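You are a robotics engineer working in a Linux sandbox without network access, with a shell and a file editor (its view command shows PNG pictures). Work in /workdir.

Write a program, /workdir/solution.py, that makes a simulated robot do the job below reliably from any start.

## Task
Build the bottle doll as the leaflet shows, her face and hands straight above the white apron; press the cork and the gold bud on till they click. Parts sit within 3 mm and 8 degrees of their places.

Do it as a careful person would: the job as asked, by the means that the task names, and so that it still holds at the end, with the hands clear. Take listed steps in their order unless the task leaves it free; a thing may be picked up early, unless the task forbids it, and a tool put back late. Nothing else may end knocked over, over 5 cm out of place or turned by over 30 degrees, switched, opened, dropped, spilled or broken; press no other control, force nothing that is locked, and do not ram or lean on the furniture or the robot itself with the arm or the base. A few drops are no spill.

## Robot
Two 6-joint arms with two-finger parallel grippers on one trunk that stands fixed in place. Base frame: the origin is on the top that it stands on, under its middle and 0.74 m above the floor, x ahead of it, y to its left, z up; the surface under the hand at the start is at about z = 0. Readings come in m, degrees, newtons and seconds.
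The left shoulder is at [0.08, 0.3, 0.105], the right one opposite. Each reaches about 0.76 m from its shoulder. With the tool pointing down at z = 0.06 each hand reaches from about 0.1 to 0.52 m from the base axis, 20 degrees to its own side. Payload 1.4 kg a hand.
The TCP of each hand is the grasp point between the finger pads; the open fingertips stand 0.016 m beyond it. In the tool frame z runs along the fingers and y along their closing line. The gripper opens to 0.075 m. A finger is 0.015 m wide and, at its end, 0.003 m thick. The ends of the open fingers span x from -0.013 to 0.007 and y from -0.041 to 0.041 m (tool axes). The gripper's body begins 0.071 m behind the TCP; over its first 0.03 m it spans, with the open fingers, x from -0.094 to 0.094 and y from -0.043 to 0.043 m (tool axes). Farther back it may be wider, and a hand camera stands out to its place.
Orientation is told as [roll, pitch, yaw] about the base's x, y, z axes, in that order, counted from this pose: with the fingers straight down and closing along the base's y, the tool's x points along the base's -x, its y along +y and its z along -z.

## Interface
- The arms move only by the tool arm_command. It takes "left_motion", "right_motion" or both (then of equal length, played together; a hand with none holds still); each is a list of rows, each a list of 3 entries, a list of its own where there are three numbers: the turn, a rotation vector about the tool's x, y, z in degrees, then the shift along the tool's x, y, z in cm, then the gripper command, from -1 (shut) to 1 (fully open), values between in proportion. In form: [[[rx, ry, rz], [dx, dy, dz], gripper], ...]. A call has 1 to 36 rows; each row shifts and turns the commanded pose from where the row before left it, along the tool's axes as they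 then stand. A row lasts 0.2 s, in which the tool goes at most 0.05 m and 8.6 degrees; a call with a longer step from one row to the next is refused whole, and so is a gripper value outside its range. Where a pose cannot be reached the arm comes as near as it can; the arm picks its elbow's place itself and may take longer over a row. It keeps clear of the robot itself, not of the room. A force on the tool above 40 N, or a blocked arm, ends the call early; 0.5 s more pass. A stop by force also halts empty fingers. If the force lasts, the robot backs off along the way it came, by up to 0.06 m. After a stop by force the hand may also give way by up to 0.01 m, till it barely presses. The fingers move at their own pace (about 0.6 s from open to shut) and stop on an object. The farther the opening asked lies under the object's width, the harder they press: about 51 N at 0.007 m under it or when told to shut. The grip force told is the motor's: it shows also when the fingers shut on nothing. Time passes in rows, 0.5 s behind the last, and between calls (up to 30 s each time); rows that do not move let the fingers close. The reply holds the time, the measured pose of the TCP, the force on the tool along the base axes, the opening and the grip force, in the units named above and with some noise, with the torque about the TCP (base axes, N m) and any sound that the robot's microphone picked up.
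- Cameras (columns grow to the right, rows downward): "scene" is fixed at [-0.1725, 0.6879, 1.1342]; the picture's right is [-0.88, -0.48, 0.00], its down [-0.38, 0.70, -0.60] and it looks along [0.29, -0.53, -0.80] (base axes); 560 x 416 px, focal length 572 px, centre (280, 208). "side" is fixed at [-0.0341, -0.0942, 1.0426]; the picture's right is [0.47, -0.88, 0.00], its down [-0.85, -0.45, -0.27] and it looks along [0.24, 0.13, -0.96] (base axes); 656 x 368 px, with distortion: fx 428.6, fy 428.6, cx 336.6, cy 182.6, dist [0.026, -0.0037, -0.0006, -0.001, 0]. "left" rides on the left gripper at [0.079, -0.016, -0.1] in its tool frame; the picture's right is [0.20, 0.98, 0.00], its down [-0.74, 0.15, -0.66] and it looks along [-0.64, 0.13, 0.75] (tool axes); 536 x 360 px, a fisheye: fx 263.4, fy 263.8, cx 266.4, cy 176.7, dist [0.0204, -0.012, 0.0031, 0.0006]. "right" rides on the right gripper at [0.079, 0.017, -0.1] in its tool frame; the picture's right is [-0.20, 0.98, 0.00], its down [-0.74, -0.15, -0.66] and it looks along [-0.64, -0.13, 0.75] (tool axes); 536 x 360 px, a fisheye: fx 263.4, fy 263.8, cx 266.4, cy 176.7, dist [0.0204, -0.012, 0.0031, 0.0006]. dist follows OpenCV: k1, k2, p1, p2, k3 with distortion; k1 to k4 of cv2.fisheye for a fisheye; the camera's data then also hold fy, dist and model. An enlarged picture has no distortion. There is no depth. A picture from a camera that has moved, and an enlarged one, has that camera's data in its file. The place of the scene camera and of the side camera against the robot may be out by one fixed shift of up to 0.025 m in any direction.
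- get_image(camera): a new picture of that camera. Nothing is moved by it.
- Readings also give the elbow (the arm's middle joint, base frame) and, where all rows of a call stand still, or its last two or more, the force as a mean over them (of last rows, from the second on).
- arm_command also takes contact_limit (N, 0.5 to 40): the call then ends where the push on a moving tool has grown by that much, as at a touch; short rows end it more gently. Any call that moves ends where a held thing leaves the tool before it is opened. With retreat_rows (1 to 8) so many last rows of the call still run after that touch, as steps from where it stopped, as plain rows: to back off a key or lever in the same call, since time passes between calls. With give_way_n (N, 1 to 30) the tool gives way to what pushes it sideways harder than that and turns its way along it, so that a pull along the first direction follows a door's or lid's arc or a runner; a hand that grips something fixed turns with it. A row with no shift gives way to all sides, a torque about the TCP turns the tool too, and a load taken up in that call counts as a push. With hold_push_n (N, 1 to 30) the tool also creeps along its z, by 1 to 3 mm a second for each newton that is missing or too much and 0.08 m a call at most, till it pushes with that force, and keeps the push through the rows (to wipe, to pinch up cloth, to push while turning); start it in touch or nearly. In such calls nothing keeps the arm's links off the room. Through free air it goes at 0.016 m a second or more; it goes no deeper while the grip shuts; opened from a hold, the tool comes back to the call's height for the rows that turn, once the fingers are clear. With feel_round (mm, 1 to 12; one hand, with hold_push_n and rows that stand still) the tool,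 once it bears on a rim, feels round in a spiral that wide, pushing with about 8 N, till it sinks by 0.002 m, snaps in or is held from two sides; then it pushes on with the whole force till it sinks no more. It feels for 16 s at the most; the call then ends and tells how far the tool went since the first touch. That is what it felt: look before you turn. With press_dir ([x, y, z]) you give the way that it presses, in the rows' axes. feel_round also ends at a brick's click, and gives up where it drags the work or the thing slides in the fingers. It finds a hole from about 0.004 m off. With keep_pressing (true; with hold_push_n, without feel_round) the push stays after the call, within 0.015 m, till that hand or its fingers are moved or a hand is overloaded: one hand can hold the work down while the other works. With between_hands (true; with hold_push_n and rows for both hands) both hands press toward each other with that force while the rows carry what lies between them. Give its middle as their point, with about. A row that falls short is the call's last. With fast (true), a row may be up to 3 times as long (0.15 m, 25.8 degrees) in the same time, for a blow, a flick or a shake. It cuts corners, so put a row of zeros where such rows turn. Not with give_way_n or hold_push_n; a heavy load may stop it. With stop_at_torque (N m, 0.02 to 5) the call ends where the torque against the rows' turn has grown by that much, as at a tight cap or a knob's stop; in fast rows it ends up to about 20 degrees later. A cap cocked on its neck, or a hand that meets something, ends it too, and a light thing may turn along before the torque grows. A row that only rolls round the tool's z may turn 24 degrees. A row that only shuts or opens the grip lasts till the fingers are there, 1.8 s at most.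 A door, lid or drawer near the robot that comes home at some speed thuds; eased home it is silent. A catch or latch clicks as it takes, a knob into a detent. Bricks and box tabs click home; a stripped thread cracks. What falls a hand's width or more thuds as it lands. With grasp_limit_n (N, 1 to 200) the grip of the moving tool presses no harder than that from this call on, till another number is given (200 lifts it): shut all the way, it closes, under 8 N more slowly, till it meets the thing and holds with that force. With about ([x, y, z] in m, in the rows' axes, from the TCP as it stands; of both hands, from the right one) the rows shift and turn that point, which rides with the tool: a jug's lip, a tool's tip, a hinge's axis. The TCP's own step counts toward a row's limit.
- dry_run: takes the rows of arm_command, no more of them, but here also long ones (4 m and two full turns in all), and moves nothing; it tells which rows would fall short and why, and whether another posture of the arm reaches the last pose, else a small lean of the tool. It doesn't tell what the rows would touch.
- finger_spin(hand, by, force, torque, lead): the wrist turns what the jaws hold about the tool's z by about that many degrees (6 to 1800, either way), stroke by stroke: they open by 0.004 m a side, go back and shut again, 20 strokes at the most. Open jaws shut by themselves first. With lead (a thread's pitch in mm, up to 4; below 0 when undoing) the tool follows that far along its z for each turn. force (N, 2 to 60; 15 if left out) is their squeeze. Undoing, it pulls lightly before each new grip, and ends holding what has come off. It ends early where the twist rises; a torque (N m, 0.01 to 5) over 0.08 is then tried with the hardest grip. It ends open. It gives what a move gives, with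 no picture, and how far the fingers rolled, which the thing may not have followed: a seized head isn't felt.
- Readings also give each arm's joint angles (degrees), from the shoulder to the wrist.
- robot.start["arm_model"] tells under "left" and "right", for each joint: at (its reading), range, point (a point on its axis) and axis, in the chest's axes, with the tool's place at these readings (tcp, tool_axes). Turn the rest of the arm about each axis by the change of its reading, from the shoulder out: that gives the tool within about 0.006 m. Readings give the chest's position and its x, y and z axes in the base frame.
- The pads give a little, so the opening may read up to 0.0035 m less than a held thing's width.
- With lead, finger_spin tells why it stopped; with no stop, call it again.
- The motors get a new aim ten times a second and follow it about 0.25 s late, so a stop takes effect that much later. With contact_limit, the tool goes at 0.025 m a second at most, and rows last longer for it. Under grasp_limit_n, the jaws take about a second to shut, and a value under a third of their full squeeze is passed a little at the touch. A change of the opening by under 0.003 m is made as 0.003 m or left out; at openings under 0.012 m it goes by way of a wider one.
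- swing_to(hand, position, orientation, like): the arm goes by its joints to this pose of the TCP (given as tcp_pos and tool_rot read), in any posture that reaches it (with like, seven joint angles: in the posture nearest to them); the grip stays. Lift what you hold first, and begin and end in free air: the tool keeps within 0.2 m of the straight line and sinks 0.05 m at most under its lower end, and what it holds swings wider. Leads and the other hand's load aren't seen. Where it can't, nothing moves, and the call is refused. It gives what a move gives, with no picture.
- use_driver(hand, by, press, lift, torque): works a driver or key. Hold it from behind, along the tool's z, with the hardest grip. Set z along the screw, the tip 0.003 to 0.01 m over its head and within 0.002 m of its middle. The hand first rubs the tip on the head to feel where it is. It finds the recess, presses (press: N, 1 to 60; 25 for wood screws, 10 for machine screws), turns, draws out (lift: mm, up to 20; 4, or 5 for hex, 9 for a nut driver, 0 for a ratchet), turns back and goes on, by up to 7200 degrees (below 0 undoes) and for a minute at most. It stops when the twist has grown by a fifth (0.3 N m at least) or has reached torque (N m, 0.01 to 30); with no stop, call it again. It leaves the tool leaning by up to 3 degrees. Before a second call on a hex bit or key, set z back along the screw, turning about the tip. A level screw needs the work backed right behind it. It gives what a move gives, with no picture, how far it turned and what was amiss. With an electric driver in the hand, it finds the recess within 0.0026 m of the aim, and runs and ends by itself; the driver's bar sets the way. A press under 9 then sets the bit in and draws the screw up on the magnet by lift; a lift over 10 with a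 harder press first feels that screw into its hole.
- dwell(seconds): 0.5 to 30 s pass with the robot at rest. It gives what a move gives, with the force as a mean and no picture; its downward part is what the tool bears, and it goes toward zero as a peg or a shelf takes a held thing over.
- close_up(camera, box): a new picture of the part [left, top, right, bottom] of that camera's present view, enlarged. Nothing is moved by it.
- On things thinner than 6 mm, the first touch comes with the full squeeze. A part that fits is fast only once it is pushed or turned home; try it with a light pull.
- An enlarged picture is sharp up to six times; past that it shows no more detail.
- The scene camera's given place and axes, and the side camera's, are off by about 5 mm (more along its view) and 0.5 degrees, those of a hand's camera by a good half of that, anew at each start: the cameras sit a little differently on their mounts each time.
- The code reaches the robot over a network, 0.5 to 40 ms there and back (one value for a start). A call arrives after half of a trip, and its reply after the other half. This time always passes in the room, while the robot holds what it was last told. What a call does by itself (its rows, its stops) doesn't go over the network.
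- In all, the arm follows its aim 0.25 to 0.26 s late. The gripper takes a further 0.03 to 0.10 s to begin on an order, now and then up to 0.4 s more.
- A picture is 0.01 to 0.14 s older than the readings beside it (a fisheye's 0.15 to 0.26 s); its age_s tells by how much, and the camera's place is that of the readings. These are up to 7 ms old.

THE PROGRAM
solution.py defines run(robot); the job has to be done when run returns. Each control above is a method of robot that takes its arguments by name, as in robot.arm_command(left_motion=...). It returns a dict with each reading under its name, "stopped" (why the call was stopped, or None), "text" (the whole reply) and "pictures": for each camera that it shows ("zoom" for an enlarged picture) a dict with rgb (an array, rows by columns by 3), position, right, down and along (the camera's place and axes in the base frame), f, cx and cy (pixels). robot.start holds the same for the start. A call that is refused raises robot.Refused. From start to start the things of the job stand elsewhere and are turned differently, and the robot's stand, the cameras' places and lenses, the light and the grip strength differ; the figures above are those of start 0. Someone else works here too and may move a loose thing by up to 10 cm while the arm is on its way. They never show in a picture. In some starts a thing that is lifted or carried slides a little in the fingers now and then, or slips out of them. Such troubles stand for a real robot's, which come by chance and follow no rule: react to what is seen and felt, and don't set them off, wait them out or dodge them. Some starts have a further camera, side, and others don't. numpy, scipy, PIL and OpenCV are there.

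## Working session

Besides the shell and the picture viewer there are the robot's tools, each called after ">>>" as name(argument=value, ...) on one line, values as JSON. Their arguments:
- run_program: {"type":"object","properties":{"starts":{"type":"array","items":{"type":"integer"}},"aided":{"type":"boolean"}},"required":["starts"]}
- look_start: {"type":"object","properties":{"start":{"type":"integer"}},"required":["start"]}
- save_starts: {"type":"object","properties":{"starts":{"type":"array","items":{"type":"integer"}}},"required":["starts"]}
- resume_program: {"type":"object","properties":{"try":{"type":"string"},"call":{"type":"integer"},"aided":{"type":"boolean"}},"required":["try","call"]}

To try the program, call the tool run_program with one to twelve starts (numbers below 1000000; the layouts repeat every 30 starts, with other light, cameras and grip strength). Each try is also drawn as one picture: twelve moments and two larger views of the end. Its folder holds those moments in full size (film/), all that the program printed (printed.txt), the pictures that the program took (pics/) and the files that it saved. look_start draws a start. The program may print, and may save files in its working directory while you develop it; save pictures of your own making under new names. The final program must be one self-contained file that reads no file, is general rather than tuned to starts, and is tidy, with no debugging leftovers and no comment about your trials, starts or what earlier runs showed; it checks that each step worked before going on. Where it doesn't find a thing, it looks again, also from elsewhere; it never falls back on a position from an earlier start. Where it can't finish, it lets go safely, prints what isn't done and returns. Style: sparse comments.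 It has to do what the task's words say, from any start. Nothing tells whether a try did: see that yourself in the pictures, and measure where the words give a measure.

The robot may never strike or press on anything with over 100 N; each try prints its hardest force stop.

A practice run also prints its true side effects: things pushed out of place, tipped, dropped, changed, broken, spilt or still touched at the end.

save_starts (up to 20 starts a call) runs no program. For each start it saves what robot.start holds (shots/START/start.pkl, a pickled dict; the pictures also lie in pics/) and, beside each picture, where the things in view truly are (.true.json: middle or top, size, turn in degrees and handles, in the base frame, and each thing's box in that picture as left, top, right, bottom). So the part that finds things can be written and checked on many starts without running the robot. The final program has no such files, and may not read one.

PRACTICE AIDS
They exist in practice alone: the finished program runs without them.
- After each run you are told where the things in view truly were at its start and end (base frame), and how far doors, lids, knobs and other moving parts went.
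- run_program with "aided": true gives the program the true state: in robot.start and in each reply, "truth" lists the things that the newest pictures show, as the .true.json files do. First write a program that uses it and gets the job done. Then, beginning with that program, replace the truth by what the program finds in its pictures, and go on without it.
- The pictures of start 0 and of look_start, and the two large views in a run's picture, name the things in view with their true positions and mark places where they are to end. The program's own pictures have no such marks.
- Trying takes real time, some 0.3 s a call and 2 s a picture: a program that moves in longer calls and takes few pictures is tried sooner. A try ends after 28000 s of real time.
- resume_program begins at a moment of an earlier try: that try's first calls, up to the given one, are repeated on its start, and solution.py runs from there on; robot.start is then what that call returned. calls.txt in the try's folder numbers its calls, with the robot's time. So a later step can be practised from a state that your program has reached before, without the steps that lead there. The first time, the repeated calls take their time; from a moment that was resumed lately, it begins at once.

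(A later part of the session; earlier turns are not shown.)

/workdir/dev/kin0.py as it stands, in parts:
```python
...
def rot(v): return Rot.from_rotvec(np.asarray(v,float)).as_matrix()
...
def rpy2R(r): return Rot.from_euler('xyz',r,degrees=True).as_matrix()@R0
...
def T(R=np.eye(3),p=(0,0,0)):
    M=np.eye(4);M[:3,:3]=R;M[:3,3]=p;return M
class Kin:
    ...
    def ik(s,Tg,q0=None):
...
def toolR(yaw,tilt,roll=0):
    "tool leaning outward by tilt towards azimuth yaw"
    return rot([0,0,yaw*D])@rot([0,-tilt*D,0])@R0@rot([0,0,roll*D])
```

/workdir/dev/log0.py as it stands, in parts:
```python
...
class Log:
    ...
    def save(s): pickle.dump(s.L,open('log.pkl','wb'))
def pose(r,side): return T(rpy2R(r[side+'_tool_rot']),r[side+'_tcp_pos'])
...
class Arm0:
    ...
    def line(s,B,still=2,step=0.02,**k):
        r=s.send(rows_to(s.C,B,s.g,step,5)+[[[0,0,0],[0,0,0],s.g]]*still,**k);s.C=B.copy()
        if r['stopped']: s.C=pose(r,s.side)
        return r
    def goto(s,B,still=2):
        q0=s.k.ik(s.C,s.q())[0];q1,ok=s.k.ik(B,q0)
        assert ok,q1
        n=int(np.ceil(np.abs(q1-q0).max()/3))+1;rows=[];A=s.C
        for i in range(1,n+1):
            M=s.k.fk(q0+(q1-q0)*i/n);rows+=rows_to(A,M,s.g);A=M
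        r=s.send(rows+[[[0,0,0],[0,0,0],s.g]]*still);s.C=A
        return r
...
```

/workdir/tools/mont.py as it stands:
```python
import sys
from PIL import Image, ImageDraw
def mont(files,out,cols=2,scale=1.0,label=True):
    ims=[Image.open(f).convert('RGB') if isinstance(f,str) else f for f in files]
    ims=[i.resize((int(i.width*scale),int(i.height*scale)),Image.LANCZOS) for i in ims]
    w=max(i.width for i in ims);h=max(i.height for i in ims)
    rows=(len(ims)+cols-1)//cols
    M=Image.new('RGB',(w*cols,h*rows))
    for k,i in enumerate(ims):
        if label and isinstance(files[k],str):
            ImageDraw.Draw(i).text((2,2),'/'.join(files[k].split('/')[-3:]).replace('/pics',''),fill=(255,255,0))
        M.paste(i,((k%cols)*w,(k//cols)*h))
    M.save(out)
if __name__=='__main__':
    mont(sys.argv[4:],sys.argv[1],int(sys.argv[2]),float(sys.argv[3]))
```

>>> run_program(starts=[10,12], aided=true)

```text
start 10: the program ran to its end; ended at 488 s after 233 calls; force stops 0; side effects: none; picture: runs/005_start10/film.png
truly, at the start (base frame, m): dress bottle middle [0.471, 0.019, 0.065], turned -69.0 degrees; yarn sash middle [0.34, 0.253, 0.023], turned 91.0 degrees; bodice middle [0.357, 0.166, 0.032], turned -64.0 degrees; pearl necklace middle [0.435, 0.254, 0.023], turned 91.0 degrees; doll head middle [0.274, -0.37, 0.036], turned 9.0 degrees; yarn pad middle [0.226, -0.305, 0.022], turned 44.0 degrees; large water pot middle [0.328, -0.231, 0.032], turned 179.0 degrees; small water pot middle [0.369, -0.323, 0.029], turned -128.0 degrees; long-stemmed cork middle [0.471, 0.164, 0.066], turned 91.0 degrees; gold bud middle [0.331, -0.3, 0.029], turned 67.0 degrees; bead board middle [0.335, -0.302, 0.014], turned -113.0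 degrees; bodice board middle [0.405, 0.209, 0.009], turned -89.0 degrees; yellow t-shirt middle [0.583, 0.519, 0.032], its own corners (two of the hem, then the upper outer ends) [[0.504, 0.515, 0.001], [0.576, 0.523, 0.001], [0.632, 0.421, 0.001], [0.528, 0.596, 0.001]], the middle of its top edge [0.667, 0.496, 0.005], 21% lying open; doll leaflet middle [0.659, -0.061, 0.133], turned -88.0 degrees
truly, at the end (base frame, m): dress bottle middle [0.471, 0.019, 0.065], turned -69.0 degrees; yarn sash middle [0.34, 0.253, 0.023], turned 91.0 degrees; bodice middle [0.357, 0.166, 0.032], turned -64.0 degrees; pearl necklace middle [0.435, 0.254, 0.023], turned 91.0 degrees; doll head middle [0.274, -0.37, 0.036], turned 9.0 degrees; yarn pad middle [0.226, -0.305, 0.022], turned 44.0 degrees; large water pot middle [0.328, -0.231, 0.032], turned 179.0 degrees; small water pot middle [0.369, -0.323, 0.029], turned -128.0 degrees; long-stemmed cork middle [0.471, 0.164, 0.066], turned 91.0 degrees; gold bud middle [0.331, -0.3, 0.029], turned 67.0 degrees; bead board middle [0.335, -0.302, 0.014], turned -113.0 degrees; bodice board middle [0.405, 0.209, 0.009], turned -89.0 degrees; yellow t-shirt middle [0.583, 0.519, 0.032], its own corners (two of the hem, then the upper outer ends) [[0.504, 0.515, 0.001], [0.576, 0.523, 0.001], [0.632, 0.421, 0.001], [0.528, 0.596, 0.001]], the middle of its top edge [0.667, 0.496, 0.005], 21% lying open
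-1.9  1.1 -0.1  0.1 -0.3] [-0.1 -1.8  1.1 -0.1  0.1 -0.3]
l [ 1.4 -0.3  2.1  0.2 -0.2  0.3] [ 1.1 -0.6  2.1  0.2 -0.2  0.3]
r [ 1.3  0.7 -0.1  0.4 -0.3 -0.1] [ 1.3  0.7 -0.1  0.4 -0.3 -0.1]
r [ 0.   0.6 -0.8 -0.4  0.3 -0.1] [ 0.1  0.6 -0.8 -0.4  0.3 -0.1]
r [-0.  -0.7  1.1  0.1 -0.1 -0. ] [-0.  -0.7  1.2  0.1 -0.1 -0. ]
r [ 1.4 -0.9 -1.3 -0.2  0.1 -0.3] [ 1.4 -0.9 -1.3 -0.2  0.1 -0.3]
r [-1.1  1.6  0.7 -0.   0.1  0.4] [-1.1  1.6  0.7 -0.   0.1  0.4]
r [-0.8 -0.2 -1.4 -0.   0.4 -0.5] [-0.8 -0.1 -1.4 -0.   0.4 -0.5]
r [ 1.1  1.3 -0.5 -0.1  0.2 -0.1] [ 1.1  1.3 -0.5 -0.1  0.2 -0.1]
r [-1.6 -0.3 -1.2  0.3  0.1  0.3] [-1.6 -0.2 -1.2  0.3  0.1  0.3]
r [-1.1 -2.1 -0.8 -0.2  0.1  0.2] [-1.1 -2.1 -0.8 -0.2  0.1  0.2]
r [ 0.9  0.6  1.7 -0.1 -0.3 -0.2] [ 0.9  0.6  1.7 -0.1 -0.3 -0.2]
r [-0.1  0.7 -0.6  0.2 -0.1  0. ] [-0.1  0.7 -0.6  0.2 -0.1  0. ]
r [ 0.2 -2.6  0.4 -0.3 -0.1  0.3] [ 0.2 -2.6  0.4 -0.3 -0.1  0.3]
r [ 1.   0.4 -1.1  0.3  0.4 -0.1] [ 1.   0.4 -1.1  0.3  0.4 -0.1]
r [ 1.9 -2.  -0.3  0.1 -0.1 -0.6] [ 1.9 -1.9 -0.3  0.1 -0.1 -0.6]
r [-0.3  0.9 -1.  -0.2  0.1  0.6] [-0.3  0.9 -1.  -0.2  0.1  0.6]
r [ 0.9  0.  -0.3 -0.   0.1 -0.4] [ 0.9  0.  -0.2 -0.   0.1 -0.4]
r [-1.1  0.4  0.5 -0.1  0.1  0.6] [-1.1  0.4  0.5 -0.1  0.1  0.6]
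r [ 0.4 -1.   1.7  0.2  0.1 -0.3] [ 0.4 -1.   1.7  0.2  0.1 -0.3]
r [ 0.6  0.3 -2.8 -0.4  0.1 -0.3] [ 0.6  0.3 -2.7 -0.4  0.1 -0.3]
r [ 1.6  0.2 -0.6  0.3 -0.1  0.1] [ 1.6  0.1 -0.6  0.3 -0.1  0.1]
r [ 0.3 -2.6  0.7 -0.4 -0.1  0. ] [ 0.3 -2.6  0.7 -0.4 -0.1  0. ]
r [ 1.2  0.6 -0.6 -0.1 -0.2 -0.5] [ 1.2  0.6 -0.6 -0.1 -0.2 -0.5]
r [ 0.4  0.4  0.4 -0.1  0.2 -0.2] [ 0.3  0.4  0.4 -0.1  0.2 -0.2]
r [-0.1  0.2 -0.1 -0.2  0.2  0.3] [-0.2  0.2 -0.1 -0.2  0.2  0.3]
r [ 1.8  1.  -1.1  0.2 -0.1  0.1] [ 1.8  1.  -1.1  0.2 -0.1  0.1]
r [ 0.5 -2.4  0.2  0.   0.   0.1] [ 0.4 -2.3  0.2  0.   0.   0.1]
r [ 0.5  0.7 -1.  -0.1  0.3 -0.1] [ 0.5  0.7 -1.  -0.1  0.3 -0.1]
r [-0.3 -3.1 -0.2 -0.3 -0.  -0.2] [-0.3 -3.1 -0.1 -0.3 -0.  -0.2]
r [-0.3 -0.1  0.8  0.1 -0.2  0.3] [-0.2 -0.2  1.   0.1 -0.2  0.3]
r [ 1.5 -2.6  1.7 -0.  -0.5 -0.1] [ 1.5 -2.6  1.7 -0.  -0.5 -0.1]
r [ 1.1  1.   0.7  0.4  0.1 -0. ] [ 1.   1.   0.7  0.4  0.1 -0. ]
r [-1.1 -0.3 -0.8 -0.   0.4 -0.2] [-1.1 -0.3 -0.7 -0.   0.4 -0.2]
r [ 2.7 -0.2 -0.  -0.3 -0.3  0.4] [ 2.7 -0.2 -0.  -0.3 -0.2  0.4]
r [ 0.6  0.9 -0.4  0.   0.3  0.1] [ 0.6  0.9 -0.4  0.   0.3  0.1]
r [-2.4 -0.9 -1.  -0.3  0.1 -0.1] [-2.4 -0.9 -1.  -0.3  0.1 -0.1]
r [-0.3 -0.4 -0.8 -0.3 -0.1  0.1] [-0.4 -0.4 -0.8 -0.3 -0.1  0.1]

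start 12: the program ran to its end; ended at 496 s after 233 calls; force stops 0; side effects: none; picture: runs/005_start12/film.png
truly, at the start (base frame, m): dress bottle middle [0.385, 0.005, 0.065], turned 11.0 degrees; yarn sash middle [0.278, 0.327, 0.023], turned 100.0 degrees; bodice middle [0.309, 0.244, 0.032], turned -55.0 degrees; pearl necklace middle [0.372, 0.343, 0.023], turned 100.0 degrees; doll head middle [0.305, -0.188, 0.036], turned -116.0 degrees; yarn pad middle [0.227, -0.195, 0.022], turned 71.0 degrees; large water pot middle [0.348, -0.354, 0.032], turned -133.0 degrees; small water pot middle [0.348, -0.088, 0.011], turned 39.0 degrees; long-stemmed cork middle [0.422, 0.261, 0.066], turned 100.0 degrees; gold bud middle [0.311, -0.265, 0.029], turned 111.0 degrees; bodice board middle [0.35, 0.294, 0.009], turned -80.0 degrees; bead board middle [0.315, -0.264, 0.014], turned -69.0 degrees; doll leaflet middle [0.602, 0.05, 0.133], turned -90.0 degrees; yellow t-shirt middle [0.533, 0.619, 0.032], its own corners (two of the hem, then the upper outer ends) [[0.454, 0.615, 0.001], [0.526, 0.623, 0.001], [0.582, 0.521, 0.001], [0.478, 0.696, 0.001]], the middle of its top edge [0.617, 0.596, 0.005], 21% lying open
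truly, at the end (base frame, m): dress bottle middle [0.385, 0.005, 0.065], turned 11.0 degrees; yarn sash middle [0.278, 0.327, 0.023], turned 100.0 degrees; bodice middle [0.309, 0.244, 0.032], turned -55.0 degrees; pearl necklace middle [0.372, 0.343, 0.023], turned 100.0 degrees; doll head middle [0.305, -0.188, 0.036], turned -116.0 degrees; yarn pad middle [0.227, -0.195, 0.022], turned 71.0 degrees; large water pot middle [0.348, -0.354, 0.032], turned -133.0 degrees; small water pot middle [0.348, -0.088, 0.011], turned 39.0 degrees; long-stemmed cork middle [0.422, 0.261, 0.066], turned 100.0 degrees; gold bud middle [0.311, -0.265, 0.029], turned 111.0 degrees; bodice board middle [0.35, 0.294, 0.009], turned -80.0 degrees; bead board middle [0.315, -0.264, 0.014], turned -69.0 degrees; yellow t-shirt middle [0.533, 0.619, 0.032], its own corners (two of the hem, then the upper outer ends) [[0.454, 0.615, 0.001], [0.526, 0.623, 0.001], [0.582, 0.521, 0.001], [0.478, 0.696, 0.001]], the middle of its top edge [0.617, 0.596, 0.005], 21% lying open
-0.3  2.1 -0.1  0.1 -0.1] [-1.6 -0.3  2.1 -0.1  0.2 -0.1]
l [ 0.2  0.1 -0.7  0.3 -0.2  0.1] [ 0.2  0.1 -0.7  0.3 -0.2  0.1]
r [ 1.8  2.1  0.2  0.6 -0.2 -0.4] [ 1.8  2.1  0.2  0.6 -0.2 -0.4]
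r [-2.   0.2 -1.5 -0.2  0.2  0.2] [-2.   0.2 -1.5 -0.2  0.2  0.2]
r [-0.4 -0.4  2.1 -0.1 -0.   0.3] [-0.5 -0.4  2.  -0.1 -0.   0.3]
r [ 2.3  1.1 -1.5  0.  -0.2 -0.4] [ 2.3  1.1 -1.5  0.  -0.2 -0.4]
r [-1.6  1.9  0.5  0.   0.3  0.5] [-1.6  1.9  0.4  0.   0.3  0.5]
r [-1.7 -1.3 -2.1  0.2  0.4 -0.2] [-1.7 -1.3 -2.1  0.2  0.4 -0.2]
r [ 1.5  0.8  1.   0.2 -0.3 -0.3] [ 1.5  0.8  0.9  0.2 -0.3 -0.3]
r [ 0.5 -0.  -0.6  0.2  0.   0.1] [ 0.5  0.1 -0.6  0.2  0.   0.1]
r [-1.7 -1.8 -1.3 -0.4  0.3  0.3] [-1.7 -1.8 -1.2 -0.4  0.3  0.3]
r [ 2.9  0.5  1.7 -0.2 -0.5 -0.2] [ 2.9  0.5  1.6 -0.2 -0.5 -0.2]
r [-0.1  0.6 -2.1  0.1  0.3  0.3] [-0.1  0.6 -2.1  0.   0.2  0.2]
r [ 1.2 -1.8 -0.2 -0.2 -0.3  0.3] [ 1.2 -1.8 -0.2 -0.2 -0.3  0.3]
r [ 0.6  0.4 -1.   0.2  0.2 -0.2] [ 0.6  0.4 -1.1  0.2  0.1 -0.2]
r [ 1.  -2.8 -1.6 -0.1 -0.1 -0.5] [ 1.  -2.8 -1.6 -0.1 -0.1 -0.5]
r [-0.4  0.5  0.2 -0.2  0.2  0.5] [-0.4  0.4  0.2 -0.2  0.2  0.5]
r [ 0.8 -0.3 -2.2 -0.2 -0.1 -0.4] [ 0.8 -0.3 -2.2 -0.2 -0.1 -0.4]
r [-1.5  1.  -0.1 -0.   0.   0.5] [-1.5  0.9 -0.1 -0.   0.   0.5]
r [-0.9 -0.6  0.7  0.4  0.  -0. ] [-0.9 -0.6  0.7  0.4  0.  -0. ]
r [ 0.2  1.3 -2.5 -0.2  0.  -0.1] [ 0.2  1.3 -2.5 -0.2  0.  -0.1]
r [ 1.7  0.3 -1.4  0.2  0.2  0.2] [ 1.7  0.3 -1.5  0.2  0.2  0.2]
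r [ 0.  -1.5  1.2 -0.4 -0.1 -0. ] [ 0.  -1.5  1.3 -0.4 -0.1 -0. ]
r [ 1.3  1.2 -0.8  0.1 -0.1 -0.2] [ 1.4  1.2 -0.9  0.1 -0.1 -0.2]
r [-0.   0.1  1.1 -0.1  0.2 -0.3] [-0.   0.1  1.1 -0.1  0.2 -0.3]
r [ 0.1 -1.1 -2.1 -0.1  0.4  0.3] [ 0.1 -1.1 -2.1 -0.1  0.4  0.3]
r [ 2.8  0.9 -1.4 -0.  -0.5  0.1] [ 2.8  0.9 -1.4 -0.  -0.5  0.1]
r [-0.7 -2.2 -0.5  0.2  0.3  0.4] [-0.6 -2.1 -0.5  0.2  0.3  0.4]
r [-0.3  1.4 -0.4 -0.1 -0.  -0.1] [-0.3  1.4 -0.4 -0.1 -0.  -0.1]
r [-1.5 -2.1 -2.  -0.6 -0.1  0. ] [-1.5 -2.1 -2.  -0.6 -0.1  0. ]
r [-0.5 -0.9 -0.3  0.5 -0.   0.3] [-0.5 -0.8 -0.3  0.5 -0.   0.3]
r [-0.2 -2.3 -0.3 -0.2 -0.1 -0. ] [-0.2 -2.3 -0.3 -0.2 -0.1 -0. ]
r [ 1.1  0.9 -0.5  0.4 -0.   0.1] [ 1.1  0.9 -0.5  0.4 -0.   0.1]
r [-1.7  0.8 -2.5 -0.4  0.3 -0.2] [-1.6  0.8 -2.4 -0.4  0.3 -0.2]
r [ 1.8  0.1 -1.7 -0.5 -0.3  0.2] [ 1.8  0.1 -1.7 -0.5 -0.3  0.2]
r [ 0.3  0.8 -1.  -0.   0.2  0.2] [ 0.2  0.8 -1.1 -0.   0.2  0.2]
r [-2.1 -0.6 -3.8 -0.3  0.2  0.2] [-2.1 -0.6 -3.7 -0.3  0.2  0.2]
r [ 1.4 -0.4 -1.2 -0.3 -0.  -0.1] [ 1.4 -0.4 -1.2 -0.3 -0.  -0.1]
```

```bash
cd /workdir; ls runs
```

```text
003_start0
004_start10
005_start10
005_start12
```

```bash
cd /workdir; stat -c '%y %n' runs/005*/solution.py runs/005*/film.png runs/005*/log.pkl; cat > dev/boxfit.py <<'E'
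import sys;sys.path.insert(0,'/workdir/dev')
from kin0 import *
import pickle
from scipy.optimize import least_squares
np.set_printoptions(precision=2,suppress=True,linewidth=200)
def camT(p):
    u,_,vt=np.linalg.svd(np.c_[p['right'],p['down'],p['along']]);return T(u@vt,p['position'])
def proj(p,Tc,X):
    x=(X-Tc[:3,3])@Tc[:3,:3]
    if p.get('model')=='fisheye':
        r=np.hypot(x[:,0],x[:,1]);th=np.arctan2(r,x[:,2]);k=p['dist']
        s=th*(1+k[0]*th**2+k[1]*th**4+k[2]*th**6+k[3]*th**8)/r
    else: s=1/x[:,2]
    return np.c_[p['f']*x[:,0]*s+p['cx'],p.get('fy',p['f'])*x[:,1]*s+p['cy']]
SG=np.array([[a,b,c] for a in(-.5,.5) for b in(-.5,.5) for c in(-.5,.5)])
def corners(t): return np.array(t['centre'])+(SG*t['size'])@rot([0,0,t['yaw']*D]).T
def box(p,Tc,t):
    u=proj(p,Tc,corners(t));return np.r_[u.min(0),u.max(0)]
E
cat > /tmp/t.py <<'E'
exec(open('dev/boxfit.py').read())
L=pickle.load(open('runs/005_start10/log.pkl','rb'))
n=0
for name,k,r in L:
    if name=='get_image':
        p=r['pictures'][k['camera']];Tc=camT(p)
        tr=r['truth']
        if n==0: print(type(tr),str(tr)[:600])
        n+=1
        if n>1: break
E
python3 /tmp/t.py
```

```text
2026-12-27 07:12:25.710761213 +0000 runs/005_start10/solution.py
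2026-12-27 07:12:27.660582527 +0000 runs/005_start12/solution.py
1970-01-01 00:00:00.000000000 +0000 runs/005_start10/film.png
1970-01-01 00:00:00.000000000 +0000 runs/005_start12/film.png
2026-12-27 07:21:44.826084814 +0000 runs/005_start10/log.pkl
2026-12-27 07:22:01.674084650 +0000 runs/005_start12/log.pkl
<class 'list'> [{'name': 'dress bottle', 'centre': [0.471, 0.019, 0.065], 'size': [0.056, 0.056, 0.13], 'yaw': -69.0, 'tilt': 0, 'foot_top_z': [0.0, 0.13]}, {'name': 'yarn sash', 'centre': [0.34, 0.253, 0.023], 'size': [0.042, 0.042, 0.01], 'yaw': 91.0, 'tilt': 0, 'foot_top_z': [0.018, 0.029]}, {'name': 'bodice', 'centre': [0.357, 0.166, 0.032], 'size': [0.076, 0.048, 0.029], 'yaw': -64.0, 'tilt': 0, 'foot_top_z': [0.018, 0.047]}, {'name': 'pearl necklace', 'centre': [0.435, 0.254, 0.023], 'size': [0.044, 0.044, 0.009], 'yaw': 91.0, 'tilt': 0, 'foot_top_z': [0.018, 0.027]}, {'name': 'doll head', 'centre': [0
```

```bash
cd /workdir; cat >> dev/log0.py <<'E'
def camT(p):
    u,_,vt=np.linalg.svd(np.c_[p['right'],p['down'],p['along']]);return T(u@vt,p['position'])
def proj(p,Tc,X):
    x=(np.atleast_2d(X)-Tc[:3,3])@Tc[:3,:3]
    if p.get('model')=='fisheye':
        r=np.hypot(x[:,0],x[:,1]);th=np.arctan2(r,x[:,2]);k=p['dist']
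        s=th*(1+k[0]*th**2+k[1]*th**4+k[2]*th**6+k[3]*th**8)/r
    else: s=1/x[:,2]
    return np.c_[p['f']*x[:,0]*s+p['cx'],p.get('fy',p['f'])*x[:,1]*s+p['cy']]
def zoom(R,cam,Tc,X,h):
    p=R.start['pictures'][cam];u=proj(p,Tc,X)[0];H,W=p['rgb'].shape[:2]
    u=np.clip(u,h,[W-h,H-h])
    return R.close_up(camera=cam,box=[int(u[0]-h),int(u[1]-h),int(u[0]+h),int(u[1]+h)])
E
cat > dev/e3.py <<'E'
def run(robot):
    R=Log(robot)
    try: go(R)
    finally: R.save()
def go(R):
    arms={s:Arm0(R,s) for s in('left','right')}
    tr={t['name']:t for t in R.start['truth']}
    for s,a in arms.items():
        sg=1 if s=='left' else -1
        a.line(T(toolR(0,10),[0.39,0.3*sg,0.17]))
        a.goto(T(toolR(0,30),[0.33,0.36*sg,0.25]))
    a=arms['right'];S=camT(R.start['pictures']['side'])
    if abs(tr['dress bottle']['centre'][0]-0.471)<0.002:
      for roll,g in((0,1),(90,1),(-90,-1),(0,-1)):
        a.g=g;a.goto(T(toolR(50,90,roll),[0.36,0.06,0.33]))
        zoom(R,'side',S,a.C[:3,3]+a.C[:3,:3]@[0,0,-0.1],85);zoom(R,'scene',camT(R.start['pictures']['scene']),a.C[:3,3]+a.C[:3,:3]@[0,0,-0.1],200);R.get_image(camera='right')
      a.g=1;a.goto(T(toolR(0,30),[0.33,-0.36,0.25]))
      jobs=(('right',['doll head','yarn pad','large water pot','small water pot','gold bud','dress bottle']),('left',['yarn sash','bodice','pearl necklace','long-stemmed cork']))
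    else: jobs=(('right',['doll head','yarn pad','large water pot','small water pot']),)
    for s,names in jobs:
        a=arms[s];sg=1 if s=='left' else -1
        X=np.linalg.inv(pose(R.start,s))@camT(R.start['pictures'][s])
        for n in names:
            c=np.array(tr[n]['centre']);az0=np.arctan2(c[1]-0.3*sg,c[0]-0.06)/D
            big=tr[n]['size'][2]>0.1
            for daz,el in((0,60),(-60,25),(60,25),(0,25)):
                best=None
                for k in np.linspace(1,0.3,8):
                  for de in (0,10,20):
                    Rt=toolR(az0+daz*k,90-el-de-27);ray=Rt@X[:3,:3]@[0,-0.24,0.97]
                    B=T(Rt,c-ray*(0.26 if big else 0.2)-Rt@X[:3,3])
                    q,ok=a.k.ik(B,a.q())
                    P=B[:3,3]+np.array([[0,.04,.016],[0,-.04,.016],[.08,0,-.1],[.04,0,-.1],[0,0,0]])@Rt.T
                    far=all(np.hypot(*(p-tr[o]['centre'])[:2])>0.05 or p[2]>0.16 for p in P for o in('dress bottle','long-stemmed cork') if o in tr)
                    if ok and far and P[:,2].min()>0.075 and (q>a.k.rng[:,0]+3).all() and (q<a.k.rng[:,1]-3).all() and best is None: best=B
                if best is None: continue
                up=best.copy();up[2,3]=max(up[2,3],0.2 if s=='left' or big else 0.12)
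                if not a.k.ik(up,a.q())[1]: continue
                a.goto(up,0);a.line(best)
                zoom(R,s,pose(R.last,s)@X,c,95 if big else 62);R.L[-1][1]['tag']=n
                a.line(up,0)
        a.goto(T(toolR(0,30),[0.33,0.4*sg,0.25]))
E
cat dev/kin0.py dev/log0.py dev/e3.py > solution.py
```

```text
(no output)
```

>>> run_program(starts=[10,24,8], aided=true)

```text
start 10: the program crashed; ended at 23 s after 12 calls; force stops 0; side effects: none; picture: runs/006_start10/film.png
truly, at the start (base frame, m): dress bottle middle [0.471, 0.019, 0.065], turned -69.0 degrees; yarn sash middle [0.34, 0.253, 0.023], turned 91.0 degrees; bodice middle [0.357, 0.166, 0.032], turned -64.0 degrees; pearl necklace middle [0.435, 0.254, 0.023], turned 91.0 degrees; doll head middle [0.274, -0.37, 0.036], turned 9.0 degrees; yarn pad middle [0.226, -0.305, 0.022], turned 44.0 degrees; large water pot middle [0.328, -0.231, 0.032], turned 179.0 degrees; small water pot middle [0.369, -0.323, 0.029], turned -128.0 degrees; long-stemmed cork middle [0.471, 0.164, 0.066], turned 91.0 degrees; gold bud middle [0.331, -0.3, 0.029], turned 67.0 degrees; bead board middle [0.335, -0.302, 0.014], turned -113.0 degrees; bodice board middle [0.405, 0.209, 0.009], turned -89.0 degrees; yellow t-shirt middle [0.583, 0.519, 0.032], its own corners (two of the hem, then the upper outer ends) [[0.504, 0.515, 0.001], [0.576, 0.523, 0.001], [0.632, 0.421, 0.001], [0.528, 0.596, 0.001]], the middle of its top edge [0.667, 0.496, 0.005], 21% lying open; doll leaflet middle [0.659, -0.061, 0.133], turned -88.0 degrees
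truly, at the end (base frame, m): dress bottle middle [0.471, 0.019, 0.065], turned -69.0 degrees; yarn sash middle [0.34, 0.253, 0.023], turned 91.0 degrees; bodice middle [0.357, 0.166, 0.032], turned -64.0 degrees; pearl necklace middle [0.435, 0.254, 0.023], turned 91.0 degrees; doll head middle [0.274, -0.37, 0.036], turned 9.0 degrees; yarn pad middle [0.226, -0.305, 0.022], turned 44.0 degrees; large water pot middle [0.328, -0.231, 0.032], turned 179.0 degrees; small water pot middle [0.369, -0.323, 0.029], turned -128.0 degrees; long-stemmed cork middle [0.471, 0.164, 0.066], turned 91.0 degrees; gold bud middle [0.331, -0.3, 0.029], turned 67.0 degrees; bodice board middle [0.405, 0.209, 0.009], turned -89.0 degrees; yellow t-shirt middle [0.583, 0.519, 0.032], its own corners (two of the hem, then the upper outer ends) [[0.504, 0.515, 0.001], [0.576, 0.523, 0.001], [0.632, 0.421, 0.001], [0.528, 0.596, 0.001]], the middle of its top edge [0.667, 0.496, 0.005], 21% lying open; doll leaflet middle [0.659, -0.061, 0.133], turned -88.0 degrees
Traceback (most recent call last):
  File "solution.py", line 98, in run
    try: go(R)
         ~~^^^
  File "solution.py", line 110, in go
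    a.g=g;a.goto(T(toolR(50,90,roll),[0.36,0.06,0.33]))
          ~~~~~~^^^^^^^^^^^^^^^^^^^^^^^^^^^^^^^^^^^^^^^
  File "solution.py", line 74, in goto
    assert ok,q1
           ^^
AssertionError: [ 58.5599  -8.261  120.2549 -22.0022  98.5554 269.9944]

start 24: the program ran to its end; ended at 65 s after 30 calls; force stops 0; side effects: none; picture: runs/006_start24/film.png
truly, at the start (base frame, m): dress bottle middle [0.391, -0.089, 0.065], turned -16.0 degrees; yarn sash middle [0.302, 0.273, 0.023], turned 97.0 degrees; bodice middle [0.329, 0.189, 0.032], turned -58.0 degrees; pearl necklace middle [0.396, 0.285, 0.023], turned 97.0 degrees; doll head middle [0.265, -0.223, 0.036], turned -119.0 degrees; yarn pad middle [0.333, -0.414, 0.013], turned 130.0 degrees; large water pot middle [0.483, -0.209, 0.018], turned 173.0 degrees; small water pot middle [0.384, -0.438, 0.016], turned -2.0 degrees; long-stemmed cork middle [0.442, 0.2, 0.066], turned 97.0 degrees; gold bud middle [0.329, -0.293, 0.029], turned 68.0 degrees; bodice board middle [0.372, 0.237, 0.009], turned -83.0 degrees; bead board middle [0.333, -0.295, 0.014], turned -112.0 degrees; yellow t-shirt middle [0.583, 0.569, 0.032], its own corners (two of the hem, then the upper outer ends) [[0.504, 0.565, 0.001], [0.576, 0.573, 0.001], [0.632, 0.471, 0.001], [0.528, 0.646, 0.001]], the middle of its top edge [0.667, 0.546, 0.005], 21% lying open; doll leaflet middle [0.642, -0.001, 0.133], turned -89.0 degrees
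truly, at the end (base frame, m): dress bottle middle [0.391, -0.089, 0.065], turned -16.0 degrees; yarn sash middle [0.302, 0.273, 0.023], turned 97.0 degrees; bodice middle [0.329, 0.189, 0.032], turned -58.0 degrees; pearl necklace middle [0.396, 0.285, 0.023], turned 97.0 degrees; doll head middle [0.265, -0.223, 0.036], turned -119.0 degrees; yarn pad middle [0.333, -0.414, 0.013], turned 130.0 degrees; large water pot middle [0.483, -0.209, 0.018], turned 173.0 degrees; small water pot middle [0.384, -0.438, 0.016], turned -2.0 degrees; long-stemmed cork middle [0.442, 0.2, 0.066], turned 97.0 degrees; gold bud middle [0.329, -0.293, 0.029], turned 68.0 degrees; bodice board middle [0.372, 0.237, 0.009], turned -83.0 degrees; bead board middle [0.333, -0.295, 0.014], turned -112.0 degrees; yellow t-shirt middle [0.583, 0.569, 0.032], its own corners (two of the hem, then the upper outer ends) [[0.504, 0.565, 0.001], [0.576, 0.573, 0.001], [0.632, 0.471, 0.001], [0.528, 0.646, 0.001]], the middle of its top edge [0.667, 0.546, 0.005], 21% lying open
!! None [('right hand out of reach, approached as far as the arm can', "row 1 (row 1: the arm would meet the robot's body; short by 0.014 m and 0.0 degrees)")]
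!! None [('right hand out of reach, approached as far as the arm can', 'row 21 (row 21: joint 4 at its end (1 is at the shoulder); short by 0.011 m and 3.0 degrees)')]

start 8: the program ran to its end; ended at 60 s after 26 calls; force stops 0; side effects: none; picture: runs/006_start8/film.png
truly, at the start (base frame, m): dress bottle middle [0.41, -0.004, 0.065], turned 177.0 degrees; yarn sash middle [0.326, 0.287, 0.023], turned 97.0 degrees; bodice middle [0.353, 0.203, 0.032], turned -58.0 degrees; pearl necklace middle [0.42, 0.299, 0.023], turned 97.0 degrees; doll head middle [0.231, -0.112, 0.016], turned 84.0 degrees; yarn pad middle [0.49, -0.273, 0.004], turned -128.0 degrees; large water pot middle [0.437, -0.217, 0.032], turned -81.0 degrees; small water pot middle [0.345, -0.133, 0.011], turned -134.0 degrees; long-stemmed cork middle [0.466, 0.214, 0.066], turned 97.0 degrees; gold bud middle [0.335, -0.25, 0.029], turned 95.0 degrees; bodice board middle [0.396, 0.251, 0.009], turned -83.0 degrees; bead board middle [0.34, -0.25, 0.014], turned -85.0 degrees; yellow t-shirt middle [0.583, 0.569, 0.032], its own corners (two of the hem, then the upper outer ends) [[0.504, 0.565, 0.001], [0.576, 0.573, 0.001], [0.632, 0.471, 0.001], [0.528, 0.646, 0.001]], the middle of its top edge [0.667, 0.546, 0.005], 21% lying open; doll leaflet middle [0.657, 0.022, 0.133], turned -88.0 degrees
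truly, at the end (base frame, m): dress bottle middle [0.41, -0.004, 0.065], turned 177.0 degrees; yarn sash middle [0.326, 0.287, 0.023], turned 97.0 degrees; bodice middle [0.353, 0.203, 0.032], turned -58.0 degrees; pearl necklace middle [0.42, 0.299, 0.023], turned 97.0 degrees; doll head middle [0.231, -0.112, 0.016], turned 84.0 degrees; yarn pad middle [0.49, -0.273, 0.004], turned -128.0 degrees; large water pot middle [0.437, -0.217, 0.032], turned -81.0 degrees; small water pot middle [0.345, -0.133, 0.011], turned -134.0 degrees; long-stemmed cork middle [0.466, 0.214, 0.066], turned 97.0 degrees; gold bud middle [0.335, -0.25, 0.029], turned 95.0 degrees; bodice board middle [0.396, 0.251, 0.009], turned -83.0 degrees; bead board middle [0.34, -0.25, 0.014], turned -85.0 degrees; yellow t-shirt middle [0.583, 0.569, 0.032], its own corners (two of the hem, then the upper outer ends) [[0.504, 0.565, 0.001], [0.576, 0.573, 0.001], [0.632, 0.471, 0.001], [0.528, 0.646, 0.001]], the middle of its top edge [0.667, 0.546, 0.005], 21% lying open
```

```bash
cd /workdir; ls runs; stat -c '%y %n' runs/006*/solution.py runs/006*/log.pkl; ls runs/006*/pics/*.png | wc -l
```

```text
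003_start0
004_start10
005_start10
005_start12
006_start10
006_start24
006_start8
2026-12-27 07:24:17.661241697 +0000 runs/006_start10/solution.py
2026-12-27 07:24:17.941558713 +0000 runs/006_start24/solution.py
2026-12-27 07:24:18.105539507 +0000 runs/006_start8/solution.py
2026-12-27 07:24:48.458083029 +0000 runs/006_start10/log.pkl
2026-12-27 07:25:30.718082618 +0000 runs/006_start24/log.pkl
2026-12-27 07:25:27.554082649 +0000 runs/006_start8/log.pkl
29
```

```bash
cd /workdir; python3 tools/mont.py /tmp/a.png 4 0.7 runs/006_start24/pics/*zoom.png runs/006_start8/pics/*zoom.png runs/006_start10/pics/*zoom.png
```

```text
(no output)
```

View /tmp/a.png

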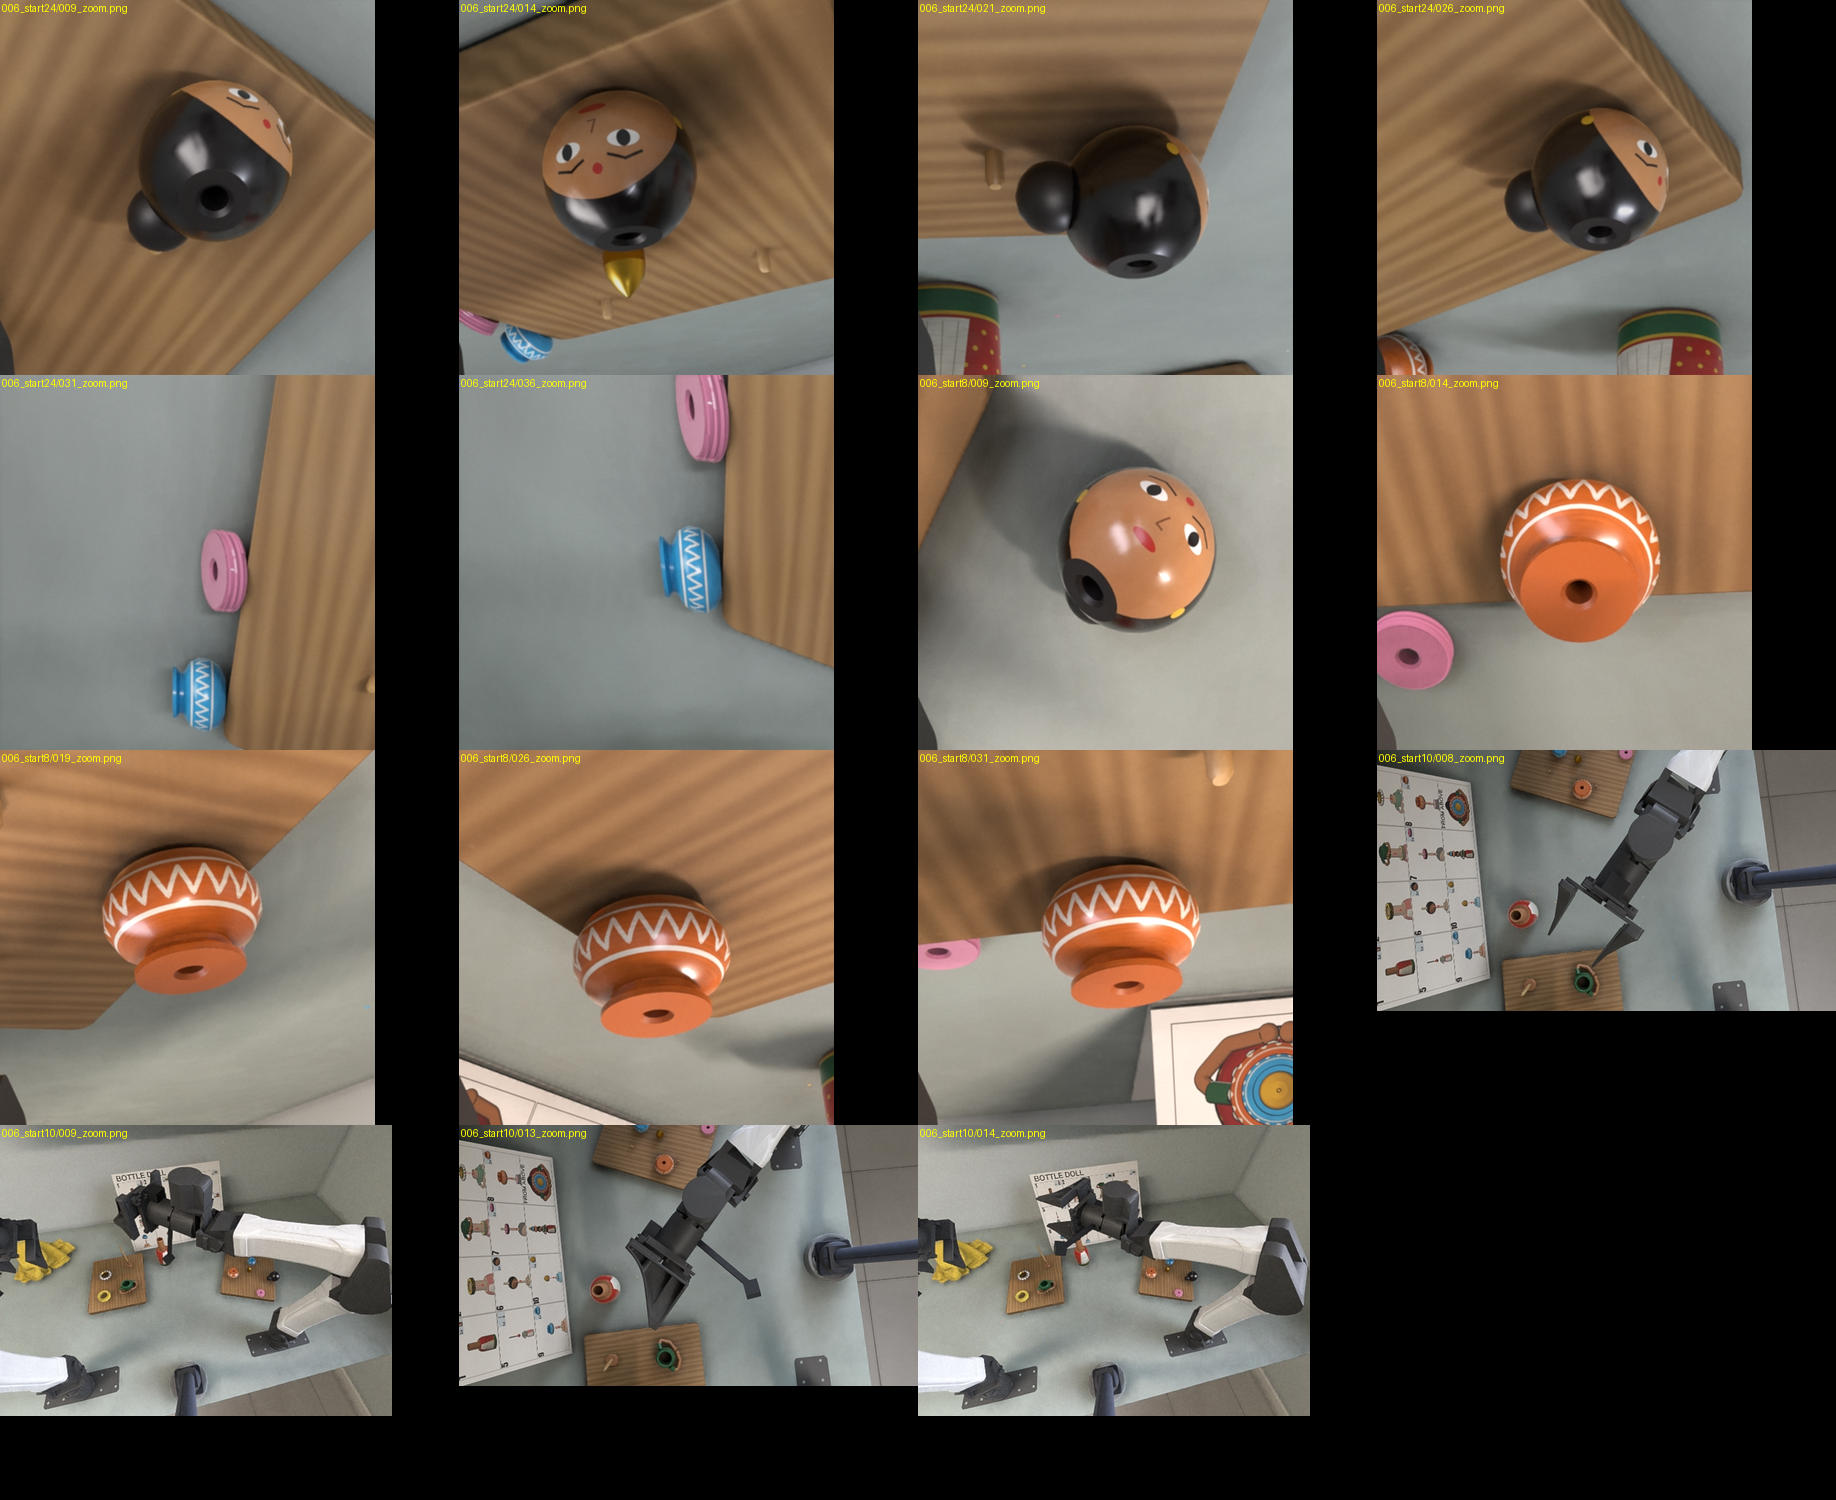

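```bash
cd /workdir; cat > /tmp/t.py <<'E'
exec(open('dev/boxfit.py').read())
import cv2
L=pickle.load(open('runs/006_start10/log.pkl','rb'))
ims=[];last=None;n=0
for name,k,r in L:
    if 'right_tcp_pos' in r: last=r
    if name=='close_up' and k['camera']=='side':
        p=r['pictures']['zoom'];Tc=camT(p);H=T(rpy2R(last['right_tool_rot']),last['right_tcp_pos'])
        s=3.2;a,b=np.meshgrid(np.arange(-260,50,1/s),np.arange(-110,110,1/s))
        X=np.c_[0*a.ravel()-30,b.ravel(),a.ravel()] if n==0 else np.c_[b.ravel(),0*a.ravel(),a.ravel()]
        u=proj(p,Tc,X/1000@H[:3,:3].T+H[:3,3]).astype(np.float32).reshape(*a.shape,2)
        im=cv2.remap(p['rgb'],u[...,0],u[...,1],cv2.INTER_CUBIC);im=(255*(im/255.)**0.6).astype(np.uint8)
        for z in range(-260,50,20):
            x=int((z+260)*s);cv2.line(im,(x,0),(x,im.shape[0]),(255,255,0) if z==0 else (0,160,255),1);cv2.putText(im,str(z),(x+2,12),0,0.4,(255,0,0))
        for y in range(-100,110,20):
            v=int((y+110)*s);cv2.line(im,(0,v),(im.shape[1],v),(255,255,0) if y==0 else (0,160,255),1);cv2.putText(im,str(y),(2,v-2),0,0.4,(255,0,0))
        ims.append(im);n+=1
cv2.imwrite('/tmp/a.png',np.vstack(ims)[...,::-1])
E
python3 /tmp/t.py
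```

```text
(no output)
```

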